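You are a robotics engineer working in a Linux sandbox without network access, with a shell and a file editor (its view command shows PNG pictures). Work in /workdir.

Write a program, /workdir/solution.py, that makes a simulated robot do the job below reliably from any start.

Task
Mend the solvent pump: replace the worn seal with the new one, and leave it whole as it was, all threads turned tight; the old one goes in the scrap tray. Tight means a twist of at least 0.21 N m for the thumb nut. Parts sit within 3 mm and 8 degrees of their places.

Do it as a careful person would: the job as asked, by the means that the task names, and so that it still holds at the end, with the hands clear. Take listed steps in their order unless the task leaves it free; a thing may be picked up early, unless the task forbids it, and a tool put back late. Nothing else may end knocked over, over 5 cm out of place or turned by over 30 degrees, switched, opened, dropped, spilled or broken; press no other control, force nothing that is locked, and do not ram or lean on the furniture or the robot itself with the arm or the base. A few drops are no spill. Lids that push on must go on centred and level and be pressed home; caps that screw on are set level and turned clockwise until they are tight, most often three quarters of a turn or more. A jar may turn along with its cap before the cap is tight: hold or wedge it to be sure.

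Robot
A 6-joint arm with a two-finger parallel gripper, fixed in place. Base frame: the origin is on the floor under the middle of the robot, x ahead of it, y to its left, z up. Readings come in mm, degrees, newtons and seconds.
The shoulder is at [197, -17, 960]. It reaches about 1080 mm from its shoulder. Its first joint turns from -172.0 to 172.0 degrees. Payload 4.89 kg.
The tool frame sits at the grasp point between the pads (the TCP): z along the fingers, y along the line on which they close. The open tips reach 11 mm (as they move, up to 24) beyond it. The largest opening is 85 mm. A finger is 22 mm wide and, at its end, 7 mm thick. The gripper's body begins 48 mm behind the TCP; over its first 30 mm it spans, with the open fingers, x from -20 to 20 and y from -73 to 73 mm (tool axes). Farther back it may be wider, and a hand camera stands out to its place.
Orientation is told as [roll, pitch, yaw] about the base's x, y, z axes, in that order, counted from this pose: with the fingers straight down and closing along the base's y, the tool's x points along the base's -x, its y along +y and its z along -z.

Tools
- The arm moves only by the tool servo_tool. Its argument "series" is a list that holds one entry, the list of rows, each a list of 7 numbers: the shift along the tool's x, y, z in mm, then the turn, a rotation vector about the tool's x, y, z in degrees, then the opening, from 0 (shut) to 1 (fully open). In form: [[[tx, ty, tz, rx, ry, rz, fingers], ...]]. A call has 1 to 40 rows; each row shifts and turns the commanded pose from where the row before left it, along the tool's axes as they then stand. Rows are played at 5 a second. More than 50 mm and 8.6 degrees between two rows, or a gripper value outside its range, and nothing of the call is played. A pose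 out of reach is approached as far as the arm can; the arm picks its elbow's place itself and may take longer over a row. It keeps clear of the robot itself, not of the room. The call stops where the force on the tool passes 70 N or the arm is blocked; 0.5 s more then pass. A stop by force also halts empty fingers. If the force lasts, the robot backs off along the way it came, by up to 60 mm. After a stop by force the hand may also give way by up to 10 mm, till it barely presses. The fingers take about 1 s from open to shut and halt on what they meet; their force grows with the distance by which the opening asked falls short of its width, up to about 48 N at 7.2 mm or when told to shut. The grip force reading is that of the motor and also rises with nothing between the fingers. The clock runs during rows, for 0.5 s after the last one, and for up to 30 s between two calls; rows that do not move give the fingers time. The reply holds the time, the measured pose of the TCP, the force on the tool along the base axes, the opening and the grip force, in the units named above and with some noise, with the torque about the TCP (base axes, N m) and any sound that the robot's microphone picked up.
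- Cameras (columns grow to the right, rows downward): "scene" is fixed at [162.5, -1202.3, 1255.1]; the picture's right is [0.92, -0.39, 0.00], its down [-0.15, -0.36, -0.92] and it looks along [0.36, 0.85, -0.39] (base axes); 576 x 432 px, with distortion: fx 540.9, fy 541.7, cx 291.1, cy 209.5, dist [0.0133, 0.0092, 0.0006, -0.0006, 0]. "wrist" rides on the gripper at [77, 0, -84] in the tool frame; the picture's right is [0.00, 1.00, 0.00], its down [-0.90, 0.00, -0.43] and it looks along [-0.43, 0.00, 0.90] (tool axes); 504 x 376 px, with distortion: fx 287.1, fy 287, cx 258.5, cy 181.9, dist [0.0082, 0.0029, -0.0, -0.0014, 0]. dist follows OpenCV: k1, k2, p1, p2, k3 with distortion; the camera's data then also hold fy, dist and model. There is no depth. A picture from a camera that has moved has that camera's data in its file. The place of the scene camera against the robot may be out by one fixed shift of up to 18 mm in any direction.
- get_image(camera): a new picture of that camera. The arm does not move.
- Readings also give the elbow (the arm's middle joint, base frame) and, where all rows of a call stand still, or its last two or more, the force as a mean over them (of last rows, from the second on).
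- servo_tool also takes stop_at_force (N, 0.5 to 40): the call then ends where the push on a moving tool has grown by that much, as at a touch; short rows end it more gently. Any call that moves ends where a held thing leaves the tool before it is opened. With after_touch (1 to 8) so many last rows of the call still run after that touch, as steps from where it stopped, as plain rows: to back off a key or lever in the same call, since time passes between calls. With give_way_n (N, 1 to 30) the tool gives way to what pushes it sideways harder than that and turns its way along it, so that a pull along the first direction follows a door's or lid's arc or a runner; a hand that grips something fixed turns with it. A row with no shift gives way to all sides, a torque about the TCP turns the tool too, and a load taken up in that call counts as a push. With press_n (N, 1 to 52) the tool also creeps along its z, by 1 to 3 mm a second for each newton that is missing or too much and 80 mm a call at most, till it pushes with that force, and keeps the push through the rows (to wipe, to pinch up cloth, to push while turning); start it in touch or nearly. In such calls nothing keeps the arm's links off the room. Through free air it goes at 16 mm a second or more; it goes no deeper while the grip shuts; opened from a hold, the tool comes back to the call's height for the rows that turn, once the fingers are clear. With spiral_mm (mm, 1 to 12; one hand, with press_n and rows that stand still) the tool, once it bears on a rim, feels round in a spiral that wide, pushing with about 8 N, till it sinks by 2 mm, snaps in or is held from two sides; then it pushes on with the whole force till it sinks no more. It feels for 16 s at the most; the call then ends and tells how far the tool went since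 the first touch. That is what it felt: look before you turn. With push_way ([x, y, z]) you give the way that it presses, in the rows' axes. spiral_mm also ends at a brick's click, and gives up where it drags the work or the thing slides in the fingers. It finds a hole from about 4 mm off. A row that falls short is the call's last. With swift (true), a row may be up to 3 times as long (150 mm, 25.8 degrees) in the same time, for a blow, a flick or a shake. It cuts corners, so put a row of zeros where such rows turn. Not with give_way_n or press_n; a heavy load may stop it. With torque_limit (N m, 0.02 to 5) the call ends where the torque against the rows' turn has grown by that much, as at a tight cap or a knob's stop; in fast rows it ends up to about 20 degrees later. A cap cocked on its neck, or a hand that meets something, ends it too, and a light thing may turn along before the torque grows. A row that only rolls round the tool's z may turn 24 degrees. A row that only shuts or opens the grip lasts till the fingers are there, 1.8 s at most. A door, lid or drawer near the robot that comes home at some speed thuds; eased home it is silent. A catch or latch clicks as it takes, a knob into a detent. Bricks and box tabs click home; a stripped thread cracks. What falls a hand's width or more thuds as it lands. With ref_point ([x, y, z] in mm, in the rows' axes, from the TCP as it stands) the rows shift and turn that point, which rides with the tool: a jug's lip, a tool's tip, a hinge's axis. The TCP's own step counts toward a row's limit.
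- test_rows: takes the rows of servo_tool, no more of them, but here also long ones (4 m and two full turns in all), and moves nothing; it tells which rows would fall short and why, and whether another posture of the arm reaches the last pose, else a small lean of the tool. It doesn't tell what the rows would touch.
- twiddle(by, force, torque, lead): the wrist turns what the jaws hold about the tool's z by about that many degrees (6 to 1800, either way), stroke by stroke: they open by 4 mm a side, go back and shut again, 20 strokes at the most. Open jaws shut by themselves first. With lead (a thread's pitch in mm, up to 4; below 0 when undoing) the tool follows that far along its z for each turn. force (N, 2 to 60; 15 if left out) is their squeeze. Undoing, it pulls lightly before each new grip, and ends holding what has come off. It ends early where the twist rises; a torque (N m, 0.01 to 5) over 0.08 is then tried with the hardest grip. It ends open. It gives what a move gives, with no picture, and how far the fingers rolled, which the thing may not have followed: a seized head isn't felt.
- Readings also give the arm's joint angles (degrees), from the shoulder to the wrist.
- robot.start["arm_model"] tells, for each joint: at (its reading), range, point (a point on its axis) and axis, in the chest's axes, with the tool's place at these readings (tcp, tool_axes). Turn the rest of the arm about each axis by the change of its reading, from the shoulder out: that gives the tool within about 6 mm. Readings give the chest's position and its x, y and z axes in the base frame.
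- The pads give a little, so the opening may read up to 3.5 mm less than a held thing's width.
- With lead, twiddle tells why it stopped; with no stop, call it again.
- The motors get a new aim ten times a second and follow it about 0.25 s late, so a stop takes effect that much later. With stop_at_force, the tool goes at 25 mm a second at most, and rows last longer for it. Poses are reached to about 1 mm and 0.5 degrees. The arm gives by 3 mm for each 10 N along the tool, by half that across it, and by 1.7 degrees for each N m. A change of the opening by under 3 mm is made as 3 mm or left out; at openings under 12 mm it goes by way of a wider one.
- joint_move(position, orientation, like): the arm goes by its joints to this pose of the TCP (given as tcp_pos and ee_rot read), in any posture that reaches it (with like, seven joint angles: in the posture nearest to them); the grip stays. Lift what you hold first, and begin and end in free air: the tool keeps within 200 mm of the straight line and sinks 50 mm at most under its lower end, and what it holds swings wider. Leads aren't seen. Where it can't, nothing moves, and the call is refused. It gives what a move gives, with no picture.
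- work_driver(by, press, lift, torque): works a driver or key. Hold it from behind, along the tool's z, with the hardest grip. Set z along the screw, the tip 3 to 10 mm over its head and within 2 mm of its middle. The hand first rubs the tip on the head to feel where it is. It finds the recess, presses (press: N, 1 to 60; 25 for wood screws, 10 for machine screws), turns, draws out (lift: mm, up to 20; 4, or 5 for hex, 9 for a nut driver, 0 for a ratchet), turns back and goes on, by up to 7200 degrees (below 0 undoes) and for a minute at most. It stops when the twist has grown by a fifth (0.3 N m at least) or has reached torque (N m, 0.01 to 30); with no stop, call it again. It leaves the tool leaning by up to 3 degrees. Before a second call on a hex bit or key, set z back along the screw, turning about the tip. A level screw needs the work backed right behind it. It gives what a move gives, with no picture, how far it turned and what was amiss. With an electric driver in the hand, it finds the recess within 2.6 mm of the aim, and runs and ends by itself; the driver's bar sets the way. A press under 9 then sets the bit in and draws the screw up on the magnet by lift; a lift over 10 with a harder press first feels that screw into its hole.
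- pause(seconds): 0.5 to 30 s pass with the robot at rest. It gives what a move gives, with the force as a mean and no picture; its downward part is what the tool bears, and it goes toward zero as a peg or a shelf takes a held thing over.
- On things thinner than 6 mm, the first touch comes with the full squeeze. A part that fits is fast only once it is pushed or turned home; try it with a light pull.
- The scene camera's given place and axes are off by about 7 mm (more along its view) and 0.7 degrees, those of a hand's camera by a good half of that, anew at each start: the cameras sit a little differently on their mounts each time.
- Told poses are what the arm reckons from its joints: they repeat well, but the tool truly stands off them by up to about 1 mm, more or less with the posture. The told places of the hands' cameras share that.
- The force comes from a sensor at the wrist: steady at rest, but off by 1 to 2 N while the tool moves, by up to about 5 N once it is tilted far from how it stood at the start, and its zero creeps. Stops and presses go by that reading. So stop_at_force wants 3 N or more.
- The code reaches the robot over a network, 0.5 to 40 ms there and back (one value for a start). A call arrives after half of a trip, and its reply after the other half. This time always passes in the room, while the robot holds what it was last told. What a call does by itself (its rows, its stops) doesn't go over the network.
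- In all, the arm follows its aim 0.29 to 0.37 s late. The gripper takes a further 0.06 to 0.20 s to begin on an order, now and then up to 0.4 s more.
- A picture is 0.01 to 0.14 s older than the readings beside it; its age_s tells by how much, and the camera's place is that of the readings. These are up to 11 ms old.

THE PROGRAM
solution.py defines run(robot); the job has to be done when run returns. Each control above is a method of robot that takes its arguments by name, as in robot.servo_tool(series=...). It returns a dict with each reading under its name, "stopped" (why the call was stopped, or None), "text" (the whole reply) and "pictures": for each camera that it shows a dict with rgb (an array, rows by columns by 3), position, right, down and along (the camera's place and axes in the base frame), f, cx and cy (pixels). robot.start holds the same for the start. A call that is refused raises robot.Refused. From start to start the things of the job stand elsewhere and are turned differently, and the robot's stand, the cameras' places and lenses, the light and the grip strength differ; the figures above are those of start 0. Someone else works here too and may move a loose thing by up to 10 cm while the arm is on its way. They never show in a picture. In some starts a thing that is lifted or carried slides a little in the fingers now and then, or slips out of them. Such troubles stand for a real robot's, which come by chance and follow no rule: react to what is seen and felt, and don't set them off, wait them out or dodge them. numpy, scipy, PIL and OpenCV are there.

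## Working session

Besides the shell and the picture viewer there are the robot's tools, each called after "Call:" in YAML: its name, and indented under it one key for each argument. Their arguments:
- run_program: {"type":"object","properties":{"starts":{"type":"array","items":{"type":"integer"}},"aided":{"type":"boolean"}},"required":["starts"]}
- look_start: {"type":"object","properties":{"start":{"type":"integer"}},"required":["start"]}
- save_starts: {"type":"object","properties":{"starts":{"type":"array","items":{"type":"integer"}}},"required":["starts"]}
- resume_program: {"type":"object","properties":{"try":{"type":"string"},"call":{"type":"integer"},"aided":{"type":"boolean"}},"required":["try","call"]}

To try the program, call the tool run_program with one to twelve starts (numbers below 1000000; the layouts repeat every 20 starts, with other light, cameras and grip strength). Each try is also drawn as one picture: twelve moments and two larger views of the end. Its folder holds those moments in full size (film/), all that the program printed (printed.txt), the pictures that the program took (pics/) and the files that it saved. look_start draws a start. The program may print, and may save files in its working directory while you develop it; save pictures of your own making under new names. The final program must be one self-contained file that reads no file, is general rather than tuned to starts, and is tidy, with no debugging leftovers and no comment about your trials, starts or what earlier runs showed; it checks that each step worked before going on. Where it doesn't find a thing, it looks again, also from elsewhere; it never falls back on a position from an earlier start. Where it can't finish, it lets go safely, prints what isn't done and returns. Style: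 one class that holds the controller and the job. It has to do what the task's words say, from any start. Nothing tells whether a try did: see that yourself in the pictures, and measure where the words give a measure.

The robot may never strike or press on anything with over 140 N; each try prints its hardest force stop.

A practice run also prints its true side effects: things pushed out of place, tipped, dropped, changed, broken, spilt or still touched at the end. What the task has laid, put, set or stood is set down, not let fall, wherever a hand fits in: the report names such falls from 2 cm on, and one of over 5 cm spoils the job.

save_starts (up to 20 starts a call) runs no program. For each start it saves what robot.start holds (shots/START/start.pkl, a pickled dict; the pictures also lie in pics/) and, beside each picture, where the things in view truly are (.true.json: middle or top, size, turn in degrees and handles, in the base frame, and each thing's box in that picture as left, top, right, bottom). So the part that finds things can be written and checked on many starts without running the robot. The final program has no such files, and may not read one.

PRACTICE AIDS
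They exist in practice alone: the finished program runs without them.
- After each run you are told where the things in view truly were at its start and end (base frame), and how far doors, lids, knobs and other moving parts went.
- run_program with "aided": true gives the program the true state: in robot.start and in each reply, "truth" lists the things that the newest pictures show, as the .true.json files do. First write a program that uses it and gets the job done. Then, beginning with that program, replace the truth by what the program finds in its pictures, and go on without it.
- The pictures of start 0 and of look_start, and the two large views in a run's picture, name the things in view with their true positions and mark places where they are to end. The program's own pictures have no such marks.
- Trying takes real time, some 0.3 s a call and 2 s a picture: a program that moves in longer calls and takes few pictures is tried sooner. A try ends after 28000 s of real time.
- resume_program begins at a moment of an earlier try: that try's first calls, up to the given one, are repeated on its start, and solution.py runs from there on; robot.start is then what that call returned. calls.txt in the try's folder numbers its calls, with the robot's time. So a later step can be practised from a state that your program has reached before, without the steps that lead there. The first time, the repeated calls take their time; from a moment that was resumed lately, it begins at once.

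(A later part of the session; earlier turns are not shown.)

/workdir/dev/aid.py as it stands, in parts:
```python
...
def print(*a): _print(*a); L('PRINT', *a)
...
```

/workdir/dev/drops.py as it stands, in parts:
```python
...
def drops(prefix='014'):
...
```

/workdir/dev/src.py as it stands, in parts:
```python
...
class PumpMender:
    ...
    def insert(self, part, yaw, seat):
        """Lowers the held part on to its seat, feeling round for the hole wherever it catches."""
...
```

```bash
cd /workdir && sed -n 520,919p dev/src.py
```

```text
        part, self.held = self.held, None
        self.set_jaws(part.opening)

    # ------------------------------------------------------------ looking

    def frame(self):
        return turned(up(self.heading))

    def at(self, u, v, height=0.0):
        """A point of the pump's frame in the robot's."""
        return self.origin + self.frame() @ (u, v, height)

    def seat_of(self, part):
        return self.at(0, part.side * STUD_SPAN, part.seat)

    def across_pump(self):
        """The yaw at which the fingers close across the clamp bar."""
        return min((self.heading - 90, self.heading + 90), key=lambda yaw: abs(self.wrist_angle(self.origin, yaw)))

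    def picture(self, camera="wrist"):
        return make_view(self.robot.get_image(camera=camera)["pictures"][camera])

    def look(self):
        """A view from the hand's camera; with an empty hand it also brings the map of the bare bench up to date."""
        view = remounted(self.picture(), self.mount)
        if not self.held:
            self.update_map(view)
        return view

    def map_cells(self):
        cells = np.moveaxis(np.indices(MAP_SIZE), 0, -1) * MAP_CELL + MAP_CORNER
        return self.origin + cells @ self.frame()[:, :2].T

    def update_map(self, view):
        shown = np.zeros(view.rgb.shape[:2], np.float32)
        shown[2:int(view.lens[1, 2] + 0.07 * view.lens[1, 1]), 2:-2] = 1    # the fingers hide what lies lower down
        for middle, half_u, half_v, top in PUMP_BLOCKS:
            corners = np.vstack([lattice((middle - half_u - 4, middle + half_u + 4), (-half_v - 4, half_v + 4), height)
                                 for height in (0, top)])
            outline = project(view, self.origin + corners @ self.frame().T)
            cv2.fillConvexPoly(shown, cv2.convexHull(outline.astype(np.int32)), 0)
        cells = self.map_cells()
        pixels = project(view, cells)
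        seen = sample(shown, pixels) > 0.9
        self.bare[seen] = sample(cv2.medianBlur(view.colours["bench"], 5), pixels)[seen] > 0.4

    def pump_clearance(self, points):
        u, v, height = np.moveaxis((points - self.origin) @ self.frame(), -1, 0)
        return np.min([np.max([abs(u - middle) - half_u, abs(v) - half_v, height - top], axis=0)
                       for middle, half_u, half_v, top in PUMP_BLOCKS], axis=0)

    def clearance(self, points, apart_from=None):
        """How far the points are from the pump and from whatever else covers the bench, taken as a steep heap."""
        cells = self.map_cells()
        bare = self.bare | (self.pump_clearance(cells) < 20)
        if apart_from:
            local = (cells - apart_from.place) @ turned(up(apart_from.heading))
            beyond = np.maximum(abs(local[..., 0]) - apart_from.half_length, 0)
            bare |= np.hypot(beyond, local[..., 1]) < apart_from.radius + 0.6 * apart_from.height + 6
        distance = MAP_CELL * (distance_transform_edt(bare) - distance_transform_edt(~bare))
        local = (points - self.origin) @ self.frame()
        heap = sample(distance, (local[..., 1::-1] - MAP_CORNER[::-1]) / MAP_CELL, -100.0) + 0.4 * local[..., 2]
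        return np.minimum(heap, self.pump_clearance(points))

    def sight(self, part, view, around, reach):
        """Looks in a view for a part that stands on the bench; notes its place and tells whether it is there."""
        found = []
        for score, place, heading in candidates(view, part.probes, part.headings, self.above(around, 0), reach, 15):
            if score > 0.3 and self.pump_clearance(place) > 5:
                fit = fit_part([view], part, place, turned(up(heading)), (8, 8, 0.1, 0.1, 0.1, 6), 5)
                if fit.match > 0.5:
                    found.append((score * fit.match - np.linalg.norm((place - around)[:2]) / 1000, fit.place, heading_of(fit.frame)))
        if not found:
            return False
        _, part.place, heading = max(found, key=lambda item: item[0])
        if part.half_length:
            part.heading = heading + 180 * round(wrap(part.heading - heading) / 180)
        return True

    def lookouts(self):
        """Points and yaws from which the whole bench round the pump is seen."""
        return [(self.at(u, v), self.heading + turn) for u, v, turn in
                ((0, 0, 0), (130, 160, 0), (110, -160, 0), (60, 260, 90), (40, -260, -90), (30, 0, 90), (30, 0, -90))]

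    def find(self, part):
        """Looks for a loose thing where it was last seen, and then all over the bench."""
        if part.place is not None:
            for height, yaw in ((CARRY_HEIGHT, self.heading), (CARRY_HEIGHT + 70, self.across_pump())):
                if self.sight(part, self.look_from(part.place, yaw, height), part.place, 130):
                    return
        for point, yaw in self.lookouts():
            if self.sight(part, self.look_from(point, yaw, SURVEY_HEIGHT), self.origin, 520):
                return
        raise Mishap(f"the {part.name} is nowhere to be seen")

    def note_dropped(self, part):
        part.on_pump, part.place = False, self.above(self.position(), 0)

    def held_offset(self, part):
        """From the TCP to the underside of the held part, as the camera sees it now."""
        frame = self.axes() @ FINGERS_DOWN
        expected = self.position() - frame @ up(part.gripped_at)
        match, place, seen = fit_part(self.look(), part, expected, frame, (8, 0.3, 4, 0.1, 6, 0.1), 12)
        if match < 0.4:
            return expected - self.position()
        if np.linalg.norm(turn_of(frame.T @ seen)) > 5:
            raise Mishap(f"the {part.name} hangs askew in the fingers")
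        return place - self.position()

    # ------------------------------------------------------------ finding the pump

    def pump_guesses(self, view):
        found = candidates(view, PUMP_PROBES, range(0, 360, 4), self.above(self.pivot, 0), 1100, 80)
        return [(score, place, heading + 180 * (abs(wrap(heading - self.polar(place)[0])) > 90))
                for score, place, heading in found]

    def swing_to(self, point, yaw):
        """Goes round the robot, high up, to a point that may lie far off."""
        (start, near), (end, far) = self.polar(self.aim), self.polar(point)
        for share in np.linspace(0, 1, int(abs(end - start) // 50) + 2)[1:]:
            waypoint = self.pivot + turned(up(start + share * (end - start))) @ (near + share * (far - near), 0, 0)
            self.travel(waypoint, yaw - (1 - share) * (end - start), SURVEY_HEIGHT)

    def find_pump(self):
        """Tries what looks like the pump in the scene picture, then all round the robot; gives a view of it."""
        self.set_jaws(FULL_OPENING)
        guesses = [(place - turned(up(heading)) @ (40, 0, 0), heading)
                   for _, place, heading in self.pump_guesses(self.picture("scene"))[:2]]
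        guesses += [(self.pivot + turned(up(bearing)) @ (560, 0, 0), bearing) for bearing in range(-100, 101, 25)]
        for point, yaw in guesses:
            if self.polar(point)[1] > 300 and self.overreach(self.above(point, SURVEY_HEIGHT)) < 0:
                self.swing_to(point, yaw)
                view = self.picture()
                for score, place, heading in self.pump_guesses(view)[:1]:
                    if score > 0.15:
                        self.origin, self.heading = place, heading
                        return view
        raise Mishap("the pump is nowhere to be seen")

    def fit_pump(self, views):
        """Fits the pump's place and heading, and with them how the camera truly sits on the hand."""
        def draw(values):
            return [drawn(remounted(view, values[3:]), PUMP_EDGES, self.above(values, 0), turned(up(values[2])))
                    for view in views]

        slack = np.array([10, 10, 5, 4, 4, 4, 0.5, 0.5, 0.5])
        fits = []
        for depth, turn in product((0, -7, 7, -14, 14), (0, -3, 3)):
            fits.append(fit_edges(draw, np.r_[self.origin[:2], self.heading + turn, 0, 0, depth, 0, 0, 0], slack, 24))
            if fits[-1][0] > 0.8:
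                break
        match, values = max(fits, key=lambda fit: fit[0])
        if match < 0.65:
            raise Mishap("the close views do not match the pump")
        self.origin, self.heading, self.mount = self.above(values, 0), values[2], values[3:]

    def measure_pump(self):
        """Finds the pump, looks at it from three sides, and feels the height of a stud."""
        views = [self.find_pump()]
        for wrist in (105, 0, -105):
            self.travel(self.origin, self.wrist_angle(self.origin, wrist), CARRY_HEIGHT)
            views.append(self.picture())
        self.fit_pump(views)
        self.opening = 0.0
        stud = self.at(0, -STUD_SPAN, STUD_TOP + 24)
        self.travel(stud, self.heading)
        self.go(stud + up(12), stop_at_force=4)
        if not self.move(stud - up(15), step=1.5, stop_at_force=4):
            raise Mishap("the stud is not where it was seen")
        self.origin = self.origin + up(self.position()[2] - stud[2])
        self.rise()
        self.fit_pump(views)

    def survey(self):
        """Maps the bench and makes sure that the new seal and the tray are there."""
        self.opening = FULL_OPENING
        for point, yaw in self.lookouts()[:3]:
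            view = self.look_from(point, yaw, SURVEY_HEIGHT)
            for thing in (self.new_seal, self.tray):
                if thing.place is None:
                    self.sight(thing, view, self.origin, 520)
        for thing in (self.new_seal, self.tray):
            if thing.place is None:
                self.find(thing)

    # ------------------------------------------------------------ handling parts on the bench

    def parking_place(self, part):
        """The bare spot nearest to the pump that has room for the part and the hand, and the yaw for it."""
        spots = self.origin + lattice(range(-100, 241, 10), range(-360, 361, 10), 0) @ self.frame().T
        spots = spots[[self.polar(spot)[1] > 330 and self.overreach(spot) < -100 for spot in spots]]
        ends = lattice((-part.half_length, 0, part.half_length), (0,), 0)
        hand = hand_outline(part.opening) + up(part.hold)
        options = []
        for yaw in (self.heading, self.across_pump()):
            frame = turned(up(yaw))
            room = np.minimum(self.clearance(spots[:, None] + ends @ frame.T).min(1) - part.radius - 45,
                              self.clearance(spots[:, None] + hand @ frame.T).min(1) - 20)
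            cost = np.linalg.norm(spots - self.at(40, 0), axis=1) - 10 * np.minimum(room, 0)
            options.append((cost.min(), room[cost.argmin()], spots[cost.argmin()], yaw))
        _, room, spot, yaw = min(options, key=lambda option: option[0])
        if room < -25:
            raise Mishap(f"there is no room on the bench for the {part.name}")
        return spot, yaw

    def set_down(self, part, spot, yaw, lean=0.0):
        """Lowers the held part until it stands, and lets go."""
        self.travel(spot, yaw, lean=lean)
        standing = spot + up(part.gripped_at)
        self.go(standing + up(22), yaw, lean, step=25)
        if not self.move(standing - up(12), yaw, lean, step=3, stop_at_force=4):
            raise Mishap(f"nothing took the weight of the {part.name}")
        part.place, part.heading = spot, yaw
        self.release()
        self.rise(lean)

    def best_grasp(self, part):
        """The yaw, and the height of the TCP over the bench, that leave the hand most room at a part."""
        turns = (0, 180) if part.half_length else range(-180, 180, 10)
        options = [(part.heading + turn, part.hold + higher, abs(turn) / 60 + higher) for turn in turns
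                   for higher in (0, 4) if abs(self.wrist_angle(part.place, part.heading + turn)) < 165]
        hands = np.array([part.place + up(hold) + hand_outline(part.opening) @ turned(up(yaw)).T
                          for yaw, hold, _ in options])
        room = np.minimum(self.clearance(hands, apart_from=part).min(1), 12)
        return options[np.argmax(3 * room - [option[2] for option in options])][:2]

    def pick_up(self, part):
        """Takes a part from the bench, looking once more just before the fingers go down round it."""
        self.opening = FULL_OPENING
        self.find(part)
        yaw, hold = self.best_grasp(part)
        self.opening = part.opening
        self.travel(part.place, yaw)
        self.go(part.place + up(hold + part.height + 35))
        heading = part.heading
        if not self.sight(part, self.look(), part.place, 10):
            raise Mishap(f"the {part.name} is no longer where it was")
        self.go(part.place + up(hold + part.height + 12), yaw + part.heading - heading)
        self.go(part.place + up(hold), step=5, stop_at_force=6)
        self.grip(part)
        self.held, part.gripped_at, part.twist = part, hold, wrap(yaw - heading)
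        self.rise()

    # ------------------------------------------------------------ taking the pump apart

    def stroke(self, nut, height, angle, pull=0.0, **options):
        """Lets go of a nut, winds the wrist back, grips it again at a height and turns it; tells if it was stopped."""
        self.opening = nut.opening
        rows = [self.row(), self.row((self.seat_of(nut) + up(height) - self.aim) @ self.aim_axes)]
        self.servo(rows + self.roll_rows(-np.sign(angle) * STROKE / 2 - self.now["joint angles"][-1]) + [self.row()])
        self.opening = nut.squeeze
        stopped = self.servo([self.row()] + self.roll_rows(angle, PITCH) + [self.row(up(-pull)), self.row()], **options)
        self.check_grip(nut)
        return stopped

    def unscrew(self, nut):
        """Turns a nut anticlockwise, stroke by stroke, until it follows a light pull."""
        for count in range(12):
            height = nut.hold + min(THREAD_LENGTH, count * PITCH * STROKE / 360)
            self.stroke(nut, height, -STROKE, pull=4.0)
            if self.position()[2] - self.seat_of(nut)[2] - height > 3.5:
                return
            self.servo([self.row(up(4.0))])
        raise Mishap(f"the {nut.name} does not come off its stud")

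    def pull_off(self, part):
        """Takes a part off the pump, straight up."""
        seat = self.seat_of(part)
        self.opening = part.opening
        self.travel(seat, self.heading if part.side else self.across_pump())
        self.go(seat + up(part.hold + min(part.height, 30) + 14))
        self.go(seat + up(part.hold), step=5, stop_at_force=6)
        if part.side:
            self.unscrew(part)
        else:
            self.grip(part)
        self.held, part.gripped_at = part, part.hold
        if self.move(self.above(seat, part.entry + part.hold + 6), step=4, stop_at_force=20):
            self.release()
            raise Mishap(f"the {part.name} sticks on the pump")
        part.on_pump = False
        self.rise()

    def take_off(self, part):
        if part.on_pump:
            self.opening = FULL_OPENING
            self.look_from(self.at(40, 0), self.heading, SURVEY_HEIGHT)
            spot, yaw = self.parking_place(part)
            self.pull_off(part)
            self.set_down(part, spot, yaw)

    def scrap(self, seal):
        self.opening = FULL_OPENING
        self.find(self.tray)
        if seal.on_pump:
            self.pull_off(seal)
        else:
            self.pick_up(seal)
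        bearing = self.polar(self.tray.place)[0]
        lean = np.degrees(np.arcsin(np.clip(self.overreach(self.above(self.tray.place)) / WRIST_LENGTH, 0, 0.5)))
        back = turned(up(bearing)) @ (seal.gripped_at * np.sin(np.radians(lean)), 0, 0)
        self.set_down(seal, self.tray.place - back + up(4), bearing if lean else self.heading, lean)

    # ------------------------------------------------------------ putting it together

    def insert(self, part, yaw, seat):
        """Lowers the held part on to its seat, feeling round for the hole wherever it catches."""
        self.travel(seat, yaw)
        offset = self.held_offset(part)
        home = seat - offset
        self.go(home + up(self.origin[2] + part.entry + 6 - seat[2]), yaw, step=20)
        for _ in range(4):
            stopped = self.move(home - up(10), yaw, step=2, stop_at_force=5)
            if stopped and self.position()[2] < home[2] + 4:
                return
            if not stopped:
                break
            self.servo([self.row()] * 3, press_n=8, spiral_mm=4)
            home[:2] = self.position()[:2]
        raise Mishap(f"the {part.name} does not go on")

    def run_down(self, nut):
        """Turns a nut that rests on its thread clockwise until it meets the bar."""
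        for count in range(12):
            height = nut.hold + 1 + max(0.0, THREAD_LENGTH - count * PITCH * STROKE / 360)
            if self.stroke(nut, height, STROKE, torque_limit=0.15):
                self.set_jaws(nut.opening)
                return
        raise Mishap(f"the {nut.name} does not run down its thread")

    def put_on(self, part):
        if not part.on_pump:
            self.pick_up(part)
            seat = self.seat_of(part) + up(THREAD_LENGTH if part.side else 0)
            self.insert(part, self.heading if part.side else self.across_pump(), seat)
            part.on_pump = True
            self.release()
        if part.side:
            self.run_down(part)
        self.rise()
        self.look()

    def tighten(self, nut):
        """With the hardest grip, turns a nut on in small steps until it holds against the twist."""
        seat = self.seat_of(nut)
        self.opening = nut.opening
        self.travel(seat, self.wrist_angle(seat, -60))
        self.go(seat + up(nut.hold + 22))
        self.go(seat + up(nut.hold + 1), step=5, stop_at_force=6)
        resting, tight_steps = self.now["wrist_torque"][2], 0
        self.set_jaws(12)
        self.check_grip(nut)
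        for _ in range(60):
            self.servo(self.roll_rows(3.0) + [self.row()])
            tight_steps += self.now["wrist_torque"][2] - resting > TIGHT
            if tight_steps == 3:
                self.set_jaws(nut.opening)
                self.rise()
                return
        raise Mishap(f"the {nut.name} does not get tight")

    # ------------------------------------------------------------ the job

    def recover(self):
        """Gets back to an empty hand, clear of everything."""
        if self.held:
            part = self.held
            self.rise()
            part.on_pump = False
            self.set_down(part, *self.parking_place(part))
        elif self.aim[2] < self.origin[2] + CARRY_HEIGHT - 3:
            self.set_jaws(max(self.opening, self.now["finger_gap"] + 10))
            self.rise()

    def persist(self, action, *things):
        """Tries a step until it works, clearing up after each mishap; tells whether it did."""
        for _ in range(ATTEMPTS):
            try:
                self.recover()
                action(*things)
                return True
            except (Mishap, self.robot.Refused) as mishap:
                print(f"Setback: {mishap}.")
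        return False

    def mend(self):
        steps = [("find the pump", self.measure_pump), ("find the new seal and the scrap tray", self.survey)]
        steps += [(f"take off the {part.name}", self.take_off, part) for part in (*self.nuts, self.bar, self.head)]
        steps += [("put the worn seal in the scrap tray", self.scrap, self.worn_seal)]
        steps += [(f"put on the {part.name}", self.put_on, part)
                  for part in (self.new_seal, self.head, self.bar, *self.nuts)]
        steps += [(f"tighten the {nut.name}", self.tighten, nut) for nut in self.nuts]
        while steps and self.persist(*steps[0][1:]):
            steps.pop(0)
        self.persist(self.rise)
        print("Not done: " + "; ".join(step[0] for step in steps) + "." if steps else "The pump is mended.")


def run(robot):
    PumpMender(robot).mend()
```

```bash
cd /workdir && cat dev/aid.py dev/data.py dev/drops.py dev/lab1.py dev/show.py; cat /tmp/t14.py /tmp/t15.py /tmp/t8.py
```

```text
# ======================= dev harness (not part of the final program)
import json, traceback
_log = open('log.txt', 'w')
_meta = open('meta.jsonl', 'w')
def L(*a): _log.write(' '.join(map(str, a)) + '\n'); _log.flush()
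def r1(x): return np.round(np.array(x, float), 1).tolist()
NAMES = ('thumb nut', 'clamp bar', 'pump head', 'new seal', 'worn seal', 'scrap tray')
class Proxy:
    def __init__(s, robot): s._r = robot; s.n = 0; s.start = robot.start; s.Refused = robot.Refused; s.truth = []; s.job = None
    def __getattr__(s, name):
        def call(**k):
            r = getattr(s._r, name)(**k); s.n += 1
            if name == 'get_image':
                s.truth = [t for t in r.get('truth', []) if t['name'] in NAMES]
                j = s.job
                _meta.write(json.dumps(dict(n=s.n, cam=k['camera'], mount=list(j.mount), origin=list(j.origin), heading=float(j.heading), held=j.held and j.held.name,
                    tcp=j.now['tcp_pos'], rot=j.now['ee_rot'], gap=j.now['finger_gap'], step=j.step, truth=s.truth)) + '\n'); _meta.flush()
                L(f'#{s.n} PIC', ' '.join(f"{t['name'].replace(' ','_')}{[int(c) for c in t['centre']]}y{t['yaw']:.0f}t{t['tilt']}" for t in s.truth))
            else:
                o = {a: b for a, b in k.items() if a != 'series'}
                L(f'#{s.n}', name[:5], len(k['series'][0]) if 'series' in k else '', o or '', 't', r['time_s'], r['tcp_pos'], r['ee_rot'], 'j6', r['joint angles'][-1], 'F', r.get('mean force', r['force']), 'Tz', r['wrist_torque'][2], 'gap', r['finger_gap'], r['grasp_force'], (r['stopped'] or '')[:110],
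                  *[l for l in r['text'].splitlines() if any(w in l.lower() for w in ('sound', 'thud', 'click', 'crack', 'microphone', 'spiral', 'sank'))][:2])
            return r
        return call
class Dev(PumpMender):
    step = ''
    def persist(self, action, *things):
        self.step = action.__name__ + ' ' + ' '.join(t.name for t in things); L('=====', self.step)
        return super().persist(action, *things)
    def fit_pump(self, views):
        super().fit_pump(views); L('PUMP', r1(self.origin), round(self.heading, 2), np.round(self.mount, 2))
    def sight(self, part, view, around, reach):
        ok = super().sight(part, view, around, reach)
        T = [np.array(t['centre'][:2]) for t in self.robot.truth if t['name'] in part.name]
        e = min((part.place[:2] - t for t in T), key=np.linalg.norm) if ok and T else None
        L('SIGHT', part.name, 'reach', reach, ok, r1(part.place) if ok else '', round(part.heading, 1), 'err', r1(e) if e is not None else None)
        return ok
    def held_offset(self, part):
        o = super().held_offset(part); L('HELD', part.name, 'tool', r1(o @ self.axes()), 'gripped_at', part.gripped_at); return o
    def best_grasp(self, part):
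        g = super().best_grasp(part); L('GRASP', part.name, r1(g)); return g
    def parking_place(self, part):
        g = super().parking_place(part); L('PARK', part.name, r1((g[0] - self.origin) @ self.frame()), round(g[1])); return g
_print = print
def print(*a): _print(*a); L('PRINT', *a)
def run(robot):
    p = Proxy(robot); job = Dev(p); p.job = job
    try: job.mend()
    except Exception: L(traceback.format_exc()); raise
    L('END t', job.now['time_s'])
import json,glob,numpy as np
from PIL import Image
def load(f):
    d=json.load(open(f[:-4]+'.json')); d['rgb']=np.array(Image.open(f).convert('RGB')); return d
def survey(i):
    d=f'/workdir/runs/{"009" if i<10 else "010"}_start{i}'
    T={}
    for t in json.load(open(d+'/truth.json')): T.setdefault(t['name'],t)
    return load(d+'/pics/000_scene.png'),[load(f) for f in sorted(glob.glob(d+'/pics/*wrist.png'))[1:]],T
def meta(run):
    return {m['n']:m for m in map(json.loads,open(f'/workdir/runs/{run}/meta.jsonl'))}
def shot_file(run,n):
    fs=[f for f in sorted(glob.glob(f'/workdir/runs/{run}/pics/*.png'),key=lambda f:int(f.split('/')[-1].split('_')[0])) if not f.split('/')[-1].startswith('000')]
    return fs[list(meta(run)).index(n)]
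def shot(run,n): return load(shot_file(run,n))
def job_at(run,n):
    """a PumpMender in the state of picture n, and the view"""
    import pickle,src,types
    i=int(run.split('start')[1])%20; M=meta(run)[n]
    m=src.PumpMender(types.SimpleNamespace(start=pickle.load(open(f'/workdir/shots/{i}/start.pkl','rb'))))
    m.origin,m.heading,m.mount=np.array(M['origin']),M['heading'],np.array(M['mount'])
    m.now=dict(m.now,tcp_pos=M['tcp'],ee_rot=M['rot'],finger_gap=M['gap'])
    return m,src.remounted(src.make_view(shot(run,n)),m.mount),M
import sys; sys.path.insert(0,'/workdir/dev')
from data import *
import re,ast,os
def drops(prefix='014'):
    out=[]
    for d in sorted(glob.glob(f'/workdir/runs/{prefix}_start*')):
        run=os.path.basename(d); Ms=meta(run)
        for l in open(d+'/log.txt'):
            if l.startswith('DROP') and '[{' in l:
                name=re.match(r'DROP (.*) (over|side) ',l).group(1); t=ast.literal_eval(l[l.index('[{'):])[0]
                if t['centre'][2]<700: continue
                out.append(dict(run=run,name=name,t=t,wide=[n for n in Ms if Ms[n]['step']=='wide '+name],near=[n for n in Ms if Ms[n]['step']=='near '+name]))
    return out

class Lab(Dev):
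    def mend(self):
        rng = np.random.default_rng(int(abs(self.robot.start['pictures']['wrist']['rgb'].astype(int).sum())))
        self.persist(self.measure_pump); self.persist(self.survey)
        for part in (*self.nuts, self.bar, self.head, self.worn_seal, self.new_seal):
            try:
                self.recover(); self.step = 'lift ' + part.name
                self.pull_off(part) if part.on_pump else self.pick_up(part)
                over = rng.random() < 0.35 and part is not self.head
                side = rng.choice([-1, 1])
                if over: p, lean, yaw = self.at(rng.uniform(-5, 40), rng.uniform(-70, 70)), rng.uniform(-25, 0), self.heading + rng.uniform(-90, 90)
                else: p, lean, yaw = self.at(rng.uniform(20, 100), side * rng.uniform(95, 170)), rng.uniform(-100, -30), self.heading + side * rng.uniform(70, 100)
                self.travel(p, yaw, CARRY_HEIGHT + 10)
                self.go(self.above(p, 205 if over else rng.uniform(110, 170)), yaw, lean)
                if part is self.bar and not over: self.servo(self.roll_rows(rng.uniform(-60, 60)))
                self.held = None; self.set_jaws(85); self.robot.pause(seconds=2)
                self.go(self.above(p, 230), yaw, 0)
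                self.step = 'wide ' + part.name; seen = []
                for wrist in (115, 0, -115):
                    self.look_from(p, self.wrist_angle(p, wrist), 230)
                    seen += [t for t in self.robot.truth if t['name'] in part.name]
                others = [o.place for o in self.nuts if o is not part] if part.side else []
                others = [self.seat_of(self.nuts[1]) if o is None else o for o in others]
                seen = [t for t in seen if all(np.linalg.norm(np.array(t['centre'])[:2] - o[:2]) > 8 for o in others)]
                L('DROP', part.name, 'over' if over else 'side', round(lean), seen[:1])
                part.on_pump = False
                if seen:
                    part.place = np.array(seen[0]['centre'], float); self.step = 'near ' + part.name
                    for wrist in (-115, 0, 115): self.look_from(part.place, self.wrist_angle(part.place, wrist), CARRY_HEIGHT)
            except (Mishap, self.robot.Refused) as e: L('LABFAIL', e)
Dev = Lab
import sys; sys.path.insert(0,'/workdir/dev')
from data import *
# usage: s.py run:n ... -> /tmp/a.png montage
import subprocess
fs=[]
for a in sys.argv[3:]:
    crop=''
    if '@' in a: a,crop=a.split('@'); crop='@'+crop
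    r,n=a.split(':'); fs.append(shot_file(r,int(n))+crop)
subprocess.run(['python','/workdir/dev/mont.py','/tmp/a.png',sys.argv[1],sys.argv[2],*fs])
import os; os.environ['OMP_NUM_THREADS']='1'; os.environ['OPENBLAS_NUM_THREADS']='1'
import sys,time,pickle; sys.path.insert(0,'/workdir/dev')
from drops import *; from src import *
from multiprocessing import Pool
def one(D):
    out=[]
    for key in sys.argv[2:]:
        if len(D[key])<3: continue
        J=[job_at(D['run'],n) for n in D[key]]; m=J[0][0]; views=[j[1] for j in J]
        part=[p for p in (*m.nuts,m.bar,m.head,m.worn_seal,m.new_seal) if p.name==D['name']][0]
        true=np.array(D['t']['centre']); T={(t['name'],*t['centre']) for j in J for t in j[2]['truth']}
        others=np.array([t[1:] for t in T if np.linalg.norm(np.array(t[1:])-true)>6 and t[0]!='scrap tray']).reshape(-1,3)
        around=np.mean([j[2]['tcp'] for j in J],0); t0=time.time(); R=220 if key=='wide' else 40
        P=np.vstack([lattice(np.arange(-R,R+1,5),np.arange(-R,R+1,5),h) for h in range(6,140,5)])+m.above(around,0)
        P=P[(np.linalg.norm(P[:,None]-others,axis=2)>20).all(1)&((m.pump_clearance(P)>4)|(P[:,2]>m.origin[2]+64))]
        fits=[f for mid in likely_middles(views,part,P) for f in fit_tumbled(views,part,mid,m.origin[2])]
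        for f in fits:
            f.err=np.linalg.norm(f.place+f.frame@up(31 if 'head' in part.name else part.height/2)-true); f.tilt=np.degrees(np.arccos(f.frame[2,2]))
        out.append((f"{D['run'][-2:]} {D['name'][-9:]:9s} z{true[2]-740:<3.0f} t{D['t']['tilt']:<3d} {key} d{np.linalg.norm((true-around)[:2]):<3.0f} {time.time()-t0:.0f}s",fits))
    return out
with Pool(2) as P: res=sum(P.map(one,drops(sys.argv[1])),[])
pickle.dump(res,open('/tmp/res.pkl','wb'))
import pickle
for h,fits in pickle.load(open('/tmp/res.pkl','rb')):
    fits.sort(key=lambda f:-(f.match+.08*f.resting+.3*f.score))
    print(h,'|',' | '.join(f"{'R' if f.resting else 'f'} s{f.score:.2f} m{f.match:.2f} v{f.evidence:<3.0f} e{f.err:<2.0f} t{f.tilt:<3.0f}" for f in fits[:3]))
import sys,time,pickle; sys.path.insert(0,'/workdir/dev')
from src import *; from data import *
from collections import defaultdict
class R: pass
def fp(v,*a):
    f=fit_part([v],*a); return f.match,f.place,f.frame
K={'thumb nut':NUT,'pump head':HEAD,'new seal':seal_part('green'),'worn seal':seal_part('warm'),'clamp bar':BAR}
RING={'thumb nut':[(15,13.75),(15,3.3),(0,13.8)],'pump head':[(40,21.8),(62,4.8),(0,21.8)],'new seal':[(12,11.8),(12,5.7),(0,11.8),(12,10.2),(12,7.5)]}
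st=defaultdict(list)
for i in (1,6,7,8,10,11):
    run=f'011_start{i}'; Ms=meta(run); r=R(); r.start=pickle.load(open(f'/workdir/shots/{i}/start.pkl','rb')); m=PumpMender(r)
    ns=[n for n in Ms if Ms[n]['cam']=='wrist'][:4]; last=list(Ms.values())[-1]
    m.origin=np.r_[last['origin'][:2],740]; m.heading=last['heading']
    m.fit_pump([make_view(shot(run,n)) for n in ns]); print(i,np.round(m.origin,1),np.round(m.mount,2))
    for n,M in Ms.items():
        if not M['step'].startswith('put_on'): continue
        name=[k for k in K if k in M['step']][0]; part=SimpleNamespace(**K[name])
        T=[t for t in M['truth'] if t['name']==name]
        if not T: continue
        t=min(T,key=lambda t:np.linalg.norm(np.array(t['centre'])-M['tcp']))
        if t['tilt']>3: continue
        true=np.array(t['centre'])-[0,0,{'pump head':31}.get(name,part.height/2)]
        v=remounted(make_view(shot(run,n)),m.mount)
        if M['held']:
            F=Rotation.from_euler('xyz',M['rot'],degrees=True).as_matrix()
            q,p,f=fp(v,part,np.array(M['tcp'])-F@up(part.hold),F,(8,.3,4,.1,6,.1),12); kind='held'
            e=np.r_[(p-true)@F,turn_of(F.T@f)[1]]
        elif true[2]<745 and np.linalg.norm(true[:2]-M['tcp'][:2])<15:
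            true[2]=740; c=candidates(v,part.probes,part.headings,true,12,15)
            if not c: print('no cand',run,n); continue
            q,p,f=fp(v,part,c[0][1],turned(up(c[0][2])),(8,8,.1,.1,.1,6),5); kind='hover' if M['tcp'][2]<900 else 'high'
            e=np.r_[p-true,c[0][0]]
        else: continue
        st[name,kind].append(np.r_[q,e])
        if 0:
            out=[]
            for z,rr in RING[name]:
                fc=(v.eye-p); b=np.degrees(np.arctan2(fc[1],fc[0]))
                E=ring(up(z),rr,30) if z else ring(up(0),rr,10,(b-50,b+50))
                _,px,ac=drawn(v,E,p,np.eye(3)); g,cl=nearest_edges(v,px,ac,2.0)
                out.append(np.median(np.linalg.norm(on_level(v,g,740+z)[:,:2]-p[:2],axis=1)))
            st[name,'radii'].append(out)
np.set_printoptions(suppress=True,linewidth=150)
for k,a in sorted(st.items()):
    a=np.array(a); print(k,len(a),'min0',a[:,0].min().round(2),'mean',a.mean(0).round(2),'sd',a.std(0).round(2))
```

```bash
cd /workdir && grep -l "left the tool\|slipped" runs/01[123]_*/log.txt | while read f; do echo "== $f"; grep -n -B3 -A4 "left the tool" $f | cut -c1-260; done | head -120
```

```text
== runs/011_start0/log.txt
102-#90 servo 6 {'stop_at_force': 20} t 160.4 [514.6, -352.4, 904.6] [0.1, 0.0, 114.8] j6 -166.0 F [-0.2, 0.2, -0.8] Tz -0.02 gap 26.9 26.5 
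103-#91 servo 3  t 161.6 [514.7, -352.2, 931.8] [0.1, 0.0, 114.8] j6 -166.0 F [-0.2, 0.7, -0.6] Tz 0.01 gap 26.9 25.9 
104-#92 servo 16  t 165.4 [625.9, -289.7, 932.0] [0.4, 0.0, -0.4] j6 -39.0 F [-0.4, -0.2, -0.4] Tz -0.01 gap 26.9 26.9 
105:#93 servo 7  t 167.2 [624.4, -289.9, 783.9] [0.4, 0.0, -0.4] j6 -39.1 F [0.4, 0.4, 0.2] Tz 0.01 gap 20.7 0.1 stopped in row 7: the held thing left the tool; the commanded pose is now the measured one
106-PRINT Setback: the left thumb nut slipped out of the fingers.
107-#94 servo 1  t 168.4 [624.4, -289.9, 783.9] [0.4, 0.0, -0.4] j6 -39.1 F [0.33, 0.24, 0.29] Tz 0.01 gap 30.8 0.1 
108-#95 servo 5  t 170.0 [624.0, -289.5, 931.5] [-0.2, 0.0, -0.4] j6 -38.9 F [-0.1, -0.1, -0.3] Tz -0.01 gap 30.8 0.1 
109-===== take_off clamp bar
--
116-#101 servo 1  t 180.2 [514.3, -400.1, 863.6] [0.0, 0.2, -90.0] j6 35.9 F [0.78, -0.66, 2.27] Tz -0.01 gap 28.1 47.0 
117-#102 servo 12 {'stop_at_force': 20} t 181.9 [514.0, -400.3, 868.8] [-0.1, 0.2, -90.0] j6 35.8 F [-0.3, 0.6, -2.3] Tz -0.01 gap 28.1 47.2 stopped in row 6: the force on the tool changed by as much as was asked; the commanded pose now lies on the ro
118-PRINT Setback: the hand met something on its way.
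119:#103 servo 5  t 183.1 [514.4, -399.3, 927.7] [0.1, -0.3, -90.2] j6 36.2 F [-0.8, -0.1, 0.1] Tz -0.01 gap 17.6 0.1 stopped in row 4: the held thing left the tool; the commanded pose is now the measured one
120-PRINT Setback: the clamp bar slipped out of the fingers.
121-#104 servo 1  t 184.1 [514.4, -399.2, 927.7] [0.1, -0.3, -90.2] j6 36.2 F [-0.56, -0.26, -0.52] Tz 0.0 gap 27.7 0.1 
122-#105 servo 2  t 185.1 [514.4, -399.4, 930.9] [0.1, -0.3, -90.2] j6 36.2 F [-0.3, 0.1, -0.5] Tz 0.0 gap 27.7 0.0 
123-===== take_off pump head
== runs/011_start1/log.txt
159-#147 servo 1  t 293.0 [514.8, -349.3, 863.4] [-0.1, 0.1, -90.3] j6 39.3 F [-1.44, -0.37, 3.91] Tz 0.02 gap 28.1 37.4 
160-#148 servo 12 {'stop_at_force': 20} t 296.1 [514.7, -348.9, 903.2] [0.0, 0.1, -90.3] j6 39.2 F [0.2, -0.1, -1.1] Tz 0.0 gap 28.1 37.7 
161-#149 servo 3  t 297.3 [514.5, -349.0, 930.3] [0.0, 0.1, -90.3] j6 39.2 F [0.3, -0.2, -1.3] Tz -0.01 gap 28.1 37.8 
162:#150 servo 9  t 299.4 [493.8, -538.1, 930.7] [0.2, 0.1, -90.2] j6 27.9 F [-0.2, -0.2, 0.2] Tz 0.0 gap 17.5 0.0 stopped in row 9: the held thing left the tool; the commanded pose is now the measured one heard: thud
163-PRINT Setback: the clamp bar slipped out of the fingers.
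164-===== take_off pump head
165-#151 servo 13  t 302.7 [555.3, -349.8, 1075.5] [-0.2, -0.1, -0.3] j6 -47.7 F [-0.1, 0.1, 0.0] Tz -0.01 gap 85.1 0.1 
166-#152 PIC new_seal[614, -218, 746]y68t0 pump_head[515, -350, 831]y-90t0 clamp_bar[454, -504, 754]y-108t90 thumb_nut[547, -201, 747]y-133t0 thumb_nut[584, -490, 747]y-132t0 scrap_tray[593, -647, 752]y-94t0
--
250-#216 servo 2  t 409.0 [466.5, -198.9, 827.4] [0.2, -0.2, -90.1] j6 46.8 F [0.1, -0.4, 0.5] Tz 0.02 gap 60.4 0.0 
251-#217 servo 12 {'stop_at_force': 6} t 412.0 [466.5, -198.6, 775.7] [0.2, -0.2, -90.1] j6 46.8 F [0.2, -0.1, 1.0] Tz 0.02 gap 60.4 0.0 
252-#218 servo 1  t 414.1 [466.3, -198.5, 775.7] [0.2, -0.2, -90.1] j6 46.8 F [-0.2, -0.19, 0.81] Tz 0.03 gap 43.9 37.6 
253:#219 servo 9  t 416.1 [466.0, -198.7, 929.2] [0.3, -0.1, -90.1] j6 46.7 F [0.4, -0.5, -0.3] Tz 0.0 gap 36.3 0.1 stopped in row 9: the held thing left the tool; the commanded pose is now the measured one
254-PRINT Setback: the pump head slipped out of the fingers.
255-#220 servo 13  t 419.4 [465.9, -198.2, 930.6] [0.2, 0.1, -0.2] j6 -43.2 F [0.4, -0.1, 0.0] Tz 0.0 gap 85.1 0.0 
256-#221 PIC new_seal[515, -351, 806]y-21t0 pump_head[532, -177, 762]y-84t90 clamp_bar[454, -504, 754]y-108t90 thumb_nut[578, -210, 747]y-97t0 thumb_nut[584, -490, 747]y-132t0
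257-SIGHT pump head reach 130 False  -90.1 err None
== runs/011_start2/log.txt
58-#46 servo 3  t 76.8 [514.8, -403.0, 876.6] [0.0, 0.3, 111.6] j6 -165.9 F [0.01, -0.32, -2.47] Tz 0.03 gap 27.2 19.4 
59-#47 servo 8 {'stop_at_force': 20} t 78.3 [515.0, -402.6, 879.3] [0.2, 0.3, 111.6] j6 -165.7 F [-1.9, 2.0, -4.9] Tz -0.04 gap 26.7 19.3 stopped in row 5: the force on the tool changed by as much as was asked; the commanded pose now lies on the ro
60-PRINT Setback: the hand met something on its way.
61:#48 servo 4  t 79.5 [515.2, -403.7, 931.6] [-0.2, 0.0, 111.6] j6 -165.9 F [-0.5, 0.0, -0.3] Tz -0.01 gap 22.0 0.1 stopped in row 4: the held thing left the tool; the commanded pose is now the measured one
62-PRINT Setback: the left thumb nut slipped out of the fingers.
63-===== take_off clamp bar
64-#49 servo 15  t 83.2 [554.9, -449.5, 1075.9] [0.1, -0.2, 0.1] j6 -54.0 F [-0.7, -0.2, -0.6] Tz -0.02 gap 85.3 0.0 
65-#50 PIC new_seal[447, -232, 746]y-41t0 pump_head[515, -450, 831]y-90t0 clamp_bar[515, -450, 846]y-90t0 thumb_nut[515, -403, 860]y-113t0 thumb_nut[515, -497, 860]y-119t0 scrap_tray[738, -695, 752]y-79t0
--
72-PRINT Setback: the hand met something on its way.
73-#56 servo 5  t 95.0 [514.5, -449.1, 869.0] [-0.1, 0.3, -89.8] j6 33.0 F [0.5, 0.2, -6.2] Tz -0.02 gap 28.0 35.4 stopped in row 4: the force on the tool passed its limit at 70 N (the readings are from after the stop); the c
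74-PRINT Setback: the hand met something on its way.
75:#57 servo 5  t 96.4 [514.7, -448.5, 927.5] [0.0, 0.0, -89.8] j6 33.0 F [-0.8, 0.2, -0.1] Tz -0.01 gap 19.6 0.1 stopped in row 4: the held thing left the tool; the commanded pose is now the measured one
76-PRINT Setback: the clamp bar slipped out of the fingers.
77-#58 servo 1  t 97.7 [514.6, -448.5, 927.5] [0.0, 0.0, -89.8] j6 33.0 F [-0.7, 0.0, -0.09] Tz 0.0 gap 29.5 0.1 
78-#59 servo 2  t 98.8 [514.6, -448.7, 930.8] [0.0, 0.0, -89.8] j6 33.0 F [-0.4, 0.0, -0.2] Tz -0.03 gap 29.5 0.1 
79-===== take_off pump head
--
90-PRINT Setback: the hand met something on its way.
91-#68 servo 6  t 115.6 [514.5, -446.9, 856.8] [0.0, 0.6, -89.6] j6 32.8 F [0.6, -2.5, -5.8] Tz 0.0 gap 44.0 34.0 stopped in row 4: the force on the tool passed its limit at 70 N (the readings are from after the stop); the c
92-PRINT Setback: the hand met something on its way.
93:#69 servo 5  t 116.8 [514.0, -446.9, 921.9] [0.3, 0.3, -89.6] j6 32.7 F [-0.4, -0.4, -0.6] Tz -0.02 gap 35.6 0.1 stopped in row 4: the held thing left the tool; the commanded pose is now the measured one
94-PRINT Setback: the pump head slipped out of the fingers.
95-#70 servo 1  t 118.1 [514.1, -446.9, 922.3] [0.3, 0.2, -89.6] j6 32.7 F [-0.52, 0.03, -0.3] Tz -0.02 gap 45.6 0.0 
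96-#71 servo 2  t 119.2 [514.1, -446.8, 931.0] [-0.1, 0.0, -89.6] j6 32.9 F [-0.3, 0.1, -0.5] Tz 0.0 gap 45.6 0.0 
97-===== scrap worn seal
== runs/011_start4/log.txt
41-PRINT Setback: the hand met something on its way.
42-#33 servo 4  t 54.2 [615.3, -297.4, 882.9] [0.4, -0.4, 125.6] j6 -166.0 F [3.1, 0.1, -0.4] Tz 0.02 gap 27.6 36.9 stopped in row 4: the force on the tool passed its limit at 101 N (the readings are from after the stop); the 
43-PRINT Setback: the hand met something on its way.
44:#34 servo 4  t 55.3 [614.4, -297.0, 929.5] [-0.2, -0.1, 125.6] j6 -166.2 F [-0.2, 0.1, -0.3] Tz -0.01 gap 22.4 0.0 stopped in row 4: the held thing left the tool; the commanded pose is now the measured one
45-PRINT Setback: the right thumb nut slipped out of the fingers.
46-===== take_off left thumb nut
47-#35 servo 17  t 59.4 [655.5, -251.7, 1077.5] [0.0, -0.1, -0.5] j6 -34.3 F [0.4, -0.3, -0.5] Tz -0.01 gap 85.3 0.0 
48-#36 PIC new_seal[688, -153, 746]y163t0 pump_head[615, -250, 831]y-90t0 clamp_bar[615, -250, 846]y-90t0 thumb_nut[615, -203, 860]y-90t0 thumb_nut[615, -297, 860]y-129t0 scrap_tray[617, -485, 752]y-115t0
--
115-#100 servo 1  t 188.9 [615.9, -250.5, 863.6] [0.0, -0.1, -90.4] j6 53.5 F [-0.54, -0.11, 2.72] Tz 0.05 gap 28.0 37.1 
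116-#101 servo 12 {'stop_at_force': 20} t 190.6 [615.4, -250.0, 868.7] [0.0, 0.0, -90.5] j6 53.6 F [-1.7, 2.2, -4.7] Tz -0.04 gap 28.0 37.1 stopped in row 6: the force on the tool changed by as much as was asked; the commanded pose now lies on the ro
117-PRINT Setback: the hand met something on its way.
118:#102 servo 5  t 191.9 [616.2, -251.1, 930.7] [0.1, -0.2, -90.4] j6 53.5 F [0.2, 0.1, -0.9] Tz -0.02 gap 20.4 0.1 stopped in row 5: the held thing left the tool; the commanded pose is now the measured one
119-PRINT Setback: the clamp bar slipped out of the fingers.
120-===== take_off pump head
121-#103 servo 13  t 195.2 [655.3, -250.8, 1076.4] [0.0, -0.1, -0.4] j6 -34.4 F [0.4, 0.8, -0.1] Tz -0.01 gap 85.3 0.0 
122-#104 PIC new_seal[688, -153, 746]y163t0 pump_head[615, -250, 831]y-90t0 clamp_bar[615, -250, 846]y-90t0 thumb_nut[735, -343, 747]y-156t0 thumb_nut[615, -297, 860]y-123t0 scrap_tray[617, -485, 752]y-115t0
--
172-SIGHT scrap tray reach 130 True [616.9, -484.6, 736.2] 64.2 err [-0.1, 0.4]
173-#142 servo 13  t 263.2 [615.4, -250.8, 930.6] [0.0, 0.3, -90.5] j6 53.4 F [0.1, 0.0, -0.1] Tz 0.02 gap 36.4 0.1 
174-#143 servo 4  t 265.4 [615.5, -250.8, 862.6] [0.0, -0.2, -90.5] j6 53.5 F [-5.8, 3.1, 35.8] Tz 0.0 gap 36.0 9.9 
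175:#144 servo 2  t 267.1 [616.3, -251.1, 862.3] [0.0, 0.1, -90.5] j6 53.5 F [-2.4, 4.1, 10.4] Tz 0.04 gap 36.0 4.0 stopped in row 2: the held thing left the tool; the commanded pose is now the measured one
176-PRINT Setback: the hand met something on its way.
177-#145 servo 1  t 269.2 [617.4, -251.2, 863.3] [0.0, 0.1, -90.5] j6 53.5 F [0.2, 0.28, -0.12] Tz 0.01 gap 45.6 0.1 
178-#146 servo 3  t 270.5 [616.9, -250.9, 928.7] [0.0, 0.1, -90.5] j6 53.5 F [0.0, 0.1, -0.5] Tz 0.0 gap 45.6 0.1 
179-#147 servo 2  t 271.6 [617.0, -251.0, 930.8] [0.0, 0.1, -90.5] j6 53.5 F [0.4, 0.2, -0.4] Tz 0.0 gap 45.6 0.1 
== runs/011_start5/log.txt
39-#31 servo 3  t 51.0 [465.0, -397.5, 875.9] [0.1, 0.1, 107.8] j6 -165.9 F [-1.4, -2.71, -1.94] Tz -0.02 gap 27.2 20.0 
40-#32 servo 8 {'stop_at_force': 20} t 52.5 [464.9, -396.9, 882.0] [0.2, 0.1, 107.9] j6 -165.9 F [-1.4, 1.9, 6.3] Tz -0.02 gap 26.8 21.0 stopped in row 5: the force on the tool changed by as much as was asked; the commanded pose now lies on the ro
41-PRINT Setback: the hand met something on its way.
42:#33 servo 4  t 53.6 [465.3, -397.4, 926.7] [-0.1, 0.2, 107.9] j6 -166.0 F [-0.5, -0.1, -0.5] Tz 0.0 gap 21.6 0.1 stopped in row 4: the held thing left the tool; the commanded pose is now the measured one
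43-PRINT Setback: the right thumb nut slipped out of the fingers.
44-#34 servo 1  t 54.9 [465.4, -397.5, 926.6] [-0.2, 0.2, 107.9] j6 -166.0 F [-0.06, -0.44, -0.39] Tz 0.01 gap 31.6 0.1 
45-#35 servo 2  t 56.0 [465.4, -397.4, 930.8] [-0.2, 0.2, 107.9] j6 -166.0 F [-0.4, -0.8, -0.1] Tz -0.01 gap 31.6 0.1 
46-===== take_off left thumb nut
--
115-#101 servo 1  t 192.8 [465.2, -350.4, 862.7] [0.0, 0.1, -89.7] j6 34.3 F [-0.68, -0.25, 3.85] Tz -0.02 gap 28.0 42.2 
116-#102 servo 12 {'stop_at_force': 20} t 194.5 [464.9, -349.9, 868.0] [0.0, 0.0, -89.7] j6 34.3 F [-1.1, 0.9, -3.4] Tz -0.01 gap 28.0 42.2 stopped in row 6: the force on the tool changed by as much as was asked; the commanded pose now lies on the ro
117-PRINT Setback: the hand met something on its way.
118:#103 servo 5  t 195.9 [465.0, -350.5, 929.1] [0.1, 0.0, -89.5] j6 34.2 F [-0.3, -0.4, -0.7] Tz 0.0 gap 19.6 0.1 stopped in row 4: the held thing left the tool; the commanded pose is now the measured one
119-PRINT Setback: the clamp bar slipped out of the fingers.
120-===== take_off pump head
121-#104 servo 13  t 199.1 [505.5, -349.4, 1075.9] [-0.1, -0.2, 0.2] j6 -52.1 F [-0.1, -0.2, -1.2] Tz 0.0 gap 85.2 0.0 
122-#105 PIC new_seal[671, -41, 746]y-129t0 pump_head[465, -350, 831]y-90t0 clamp_bar[465, -349, 846]y-89t0 thumb_nut[586, -261, 747]y-133t0 thumb_nut[465, -397, 860]y-111t0 scrap_tray[585, -592, 752]y-110t0
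== runs/013_start17/log.txt
161-#140 servo 6 {'stop_at_force': 6} t 324.2 [545.3, -256.0, 766.6] [-0.1, 0.1, 0.1] j6 -42.0 F [-0.1, -0.1, 0.8] Tz 0.01 gap 36.5 0.1 
162-#141 servo 1  t 325.4 [545.3, -256.0, 766.6] [-0.1, 0.1, 0.1] j6 -42.0 F [-0.01, -0.18, 0.92] Tz 0.01 gap 24.0 28.4 
163-#142 servo 10  t 328.0 [544.7, -255.8, 935.7] [-0.1, 0.1, 0.1] j6 -42.0 F [0.0, -0.4, 1.1] Tz -0.02 gap 24.0 28.1 
164:#143 servo 13  t 329.6 [515.9, -308.4, 935.5] [0.0, 0.0, -32.7] j6 -15.5 F [0.3, 0.1, 0.7] Tz -0.01 gap 18.8 0.0 stopped in row 5: the held thing left the tool; the commanded pose is now the measured one heard: thud
165-PRINT Setback: the new seal slipped out of the fingers.
166-#144 servo 6  t 331.4 [515.8, -308.4, 935.4] [0.0, 0.0, 0.2] j6 -48.4 F [-0.1, -0.6, 1.5] Tz 0.0 gap 85.2 0.0 
167-#145 PIC new_seal[529, -287, 746]y-44t0 pump_head[647, -388, 771]y0t0 clamp_bar[446, -559, 746]y0t0 thumb_nut[584, -488, 747]y-134t0 thumb_nut[595, -310, 747]y-133t0 worn_seal[600, -608, 750]y0t0 scrap_tray[600, -609, 752]y-93t0
168-SIGHT new seal reach 130 True [528.9, -285.7, 740.5] 0.0 err [-0.1, 1.3]
== runs/013_start18/log.txt
214-#177 servo 2  t 382.5 [556.9, -209.8, 791.3] [0.0, 0.1, -90.6] j6 53.2 F [0.2, 1.3, -0.5] Tz 0.02 gap 44.7 0.0 
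215-#178 servo 6 {'stop_at_force': 6} t 384.3 [557.4, -210.1, 767.2] [0.0, 0.1, -90.6] j6 53.3 F [0.1, 0.0, 0.3] Tz 0.02 gap 44.7 0.0 
```

```bash
cd /workdir && for f in runs/013_*/log.txt; do echo "== $f $(grep -c '' $f)"; grep -n  -A1 "left the tool" $f | cut -c1-150; done | head -70; cat dev/mont.py
```

```text
== runs/013_start12/log.txt 302
== runs/013_start13/log.txt 315
== runs/013_start14/log.txt 337
== runs/013_start15/log.txt 316
== runs/013_start16/log.txt 311
== runs/013_start17/log.txt 345
164:#143 servo 13  t 329.6 [515.9, -308.4, 935.5] [0.0, 0.0, -32.7] j6 -15.5 F [0.3, 0.1, 0.7] Tz -0.01 gap 18.8 0.0 stopped in row 5: the held thing 
165-PRINT Setback: the new seal slipped out of the fingers.
== runs/013_start18/log.txt 384
217:#180 servo 10  t 387.3 [556.9, -209.6, 863.6] [0.1, 0.1, -90.6] j6 53.3 F [-0.6, 1.0, -0.5] Tz 0.02 gap 19.5 0.2 stopped in row 6: the held thing 
218-PRINT Setback: the clamp bar slipped out of the fingers.
== runs/013_start19/log.txt 331
== runs/013_start2/log.txt 306
== runs/013_start24/log.txt 209
== runs/013_start3/log.txt 337
== runs/013_start9/log.txt 331
import sys,numpy as np
from PIL import Image,ImageDraw
# usage: mont.py out cols scale files...
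out,cols,sc=sys.argv[1],int(sys.argv[2]),float(sys.argv[3]); fs=sys.argv[4:]
ims=[]
for f in fs:
    crop=None
    if '@' in f: f,c=f.split('@'); crop=tuple(map(int,c.split(',')))
    im=Image.open(f).convert('RGB')
    if crop: im=im.crop(crop)
    im=im.resize((int(im.width*sc),int(im.height*sc)),Image.BICUBIC)
    ImageDraw.Draw(im).text((3,3),'/'.join(f.split('/')[-3::2]),fill=(255,255,0)); ims.append(im)
w=max(i.width for i in ims);h=max(i.height for i in ims)
M=Image.new('RGB',(w*cols,h*((len(ims)+cols-1)//cols)))
for k,i in enumerate(ims): M.paste(i,(w*(k%cols),h*(k//cols)))
M.save(out)
```

```bash
cd /workdir && python - <<'E'
import sys; sys.path.insert(0,'dev')
from drops import *
for D in drops('014'): print(D['run'],D['name'],D['t']['centre'],D['t']['tilt'],D['t']['yaw'],D['near'])
E
```

```text
014_start40 right thumb nut [641.0, -524.0, 747.0] 0 68.0 [58, 60, 62]
014_start40 left thumb nut [601.0, -323.0, 747.0] 0 -13.0 [100, 102, 104]
014_start40 clamp bar [591.0, -617.0, 746.0] 0 -154.0 [123, 125, 127]
014_start40 pump head [543.0, -235.0, 771.0] 0 54.0 [146, 148, 150]
014_start40 worn seal [433.0, -408.0, 746.0] 0 -77.0 [169, 171, 173]
014_start40 new seal [597.0, -357.0, 751.0] 90 91.0 [195, 197, 199]
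014_start41 right thumb nut [619.0, -283.0, 747.0] 0 9.0 [58, 60, 62]
014_start41 left thumb nut [699.0, -214.0, 755.0] 127 -111.0 [100, 102, 104]
014_start41 worn seal [612.0, -309.0, 746.0] 0 77.0 [156, 158, 160]
014_start42 right thumb nut [625.0, -363.0, 747.0] 180 123.0 [58, 60, 62]
014_start42 clamp bar [585.0, -323.0, 746.0] 0 34.0 [118, 120, 122]
014_start44 right thumb nut [670.0, -351.0, 747.0] 0 26.0 [58, 60, 62]
014_start44 clamp bar [650.0, -409.0, 763.0] 16 -82.0 [116, 118, 120]
014_start44 pump head [690.0, -60.0, 762.0] 90 -18.0 [139, 141, 143]
014_start44 worn seal [769.0, -204.0, 746.0] 180 8.0 [162, 164, 166]
014_start45 right thumb nut [585.0, -476.0, 747.0] 180 -114.0 [59, 61, 63]
014_start45 pump head [486.0, -190.0, 771.0] 0 96.0 [133, 135, 137]
014_start45 worn seal [644.0, -225.0, 751.0] 90 146.0 [156, 158, 160]
014_start45 new seal [385.0, -468.0, 751.0] 90 116.0 [186, 188, 190]
014_start46 right thumb nut [561.0, -469.0, 758.0] 90 -168.0 [58, 60, 62]
014_start46 left thumb nut [580.0, -409.0, 747.0] 0 -127.0 [100, 102, 104]
014_start46 clamp bar [677.0, -200.0, 746.0] 0 90.0 [124, 126, 128]
014_start46 pump head [553.0, -196.0, 771.0] 0 78.0 [147, 149, 151]
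014_start47 right thumb nut [619.0, -313.0, 862.0] 23 -146.0 [58, 60, 62]
014_start47 left thumb nut [708.0, -123.0, 747.0] 0 28.0 [100, 102, 104]
014_start50 clamp bar [646.0, -187.0, 746.0] 0 -180.0 [118, 120, 122]
014_start50 worn seal [573.0, -53.0, 746.0] 180 -33.0 [157, 159, 161]
014_start52 right thumb nut [621.0, -629.0, 751.0] 0 -156.0 [58, 60, 62]
014_start52 clamp bar [565.0, -498.0, 806.0] 0 -42.0 [116, 118, 120]
014_start55 worn seal [530.0, -313.0, 746.0] 0 127.0 [155, 157, 159]
014_start55 new seal [469.0, -531.0, 751.0] 90 -24.0 [181, 183, 185]
014_start57 new seal [501.0, -184.0, 746.0] 0 67.0 [100, 102, 104]
```

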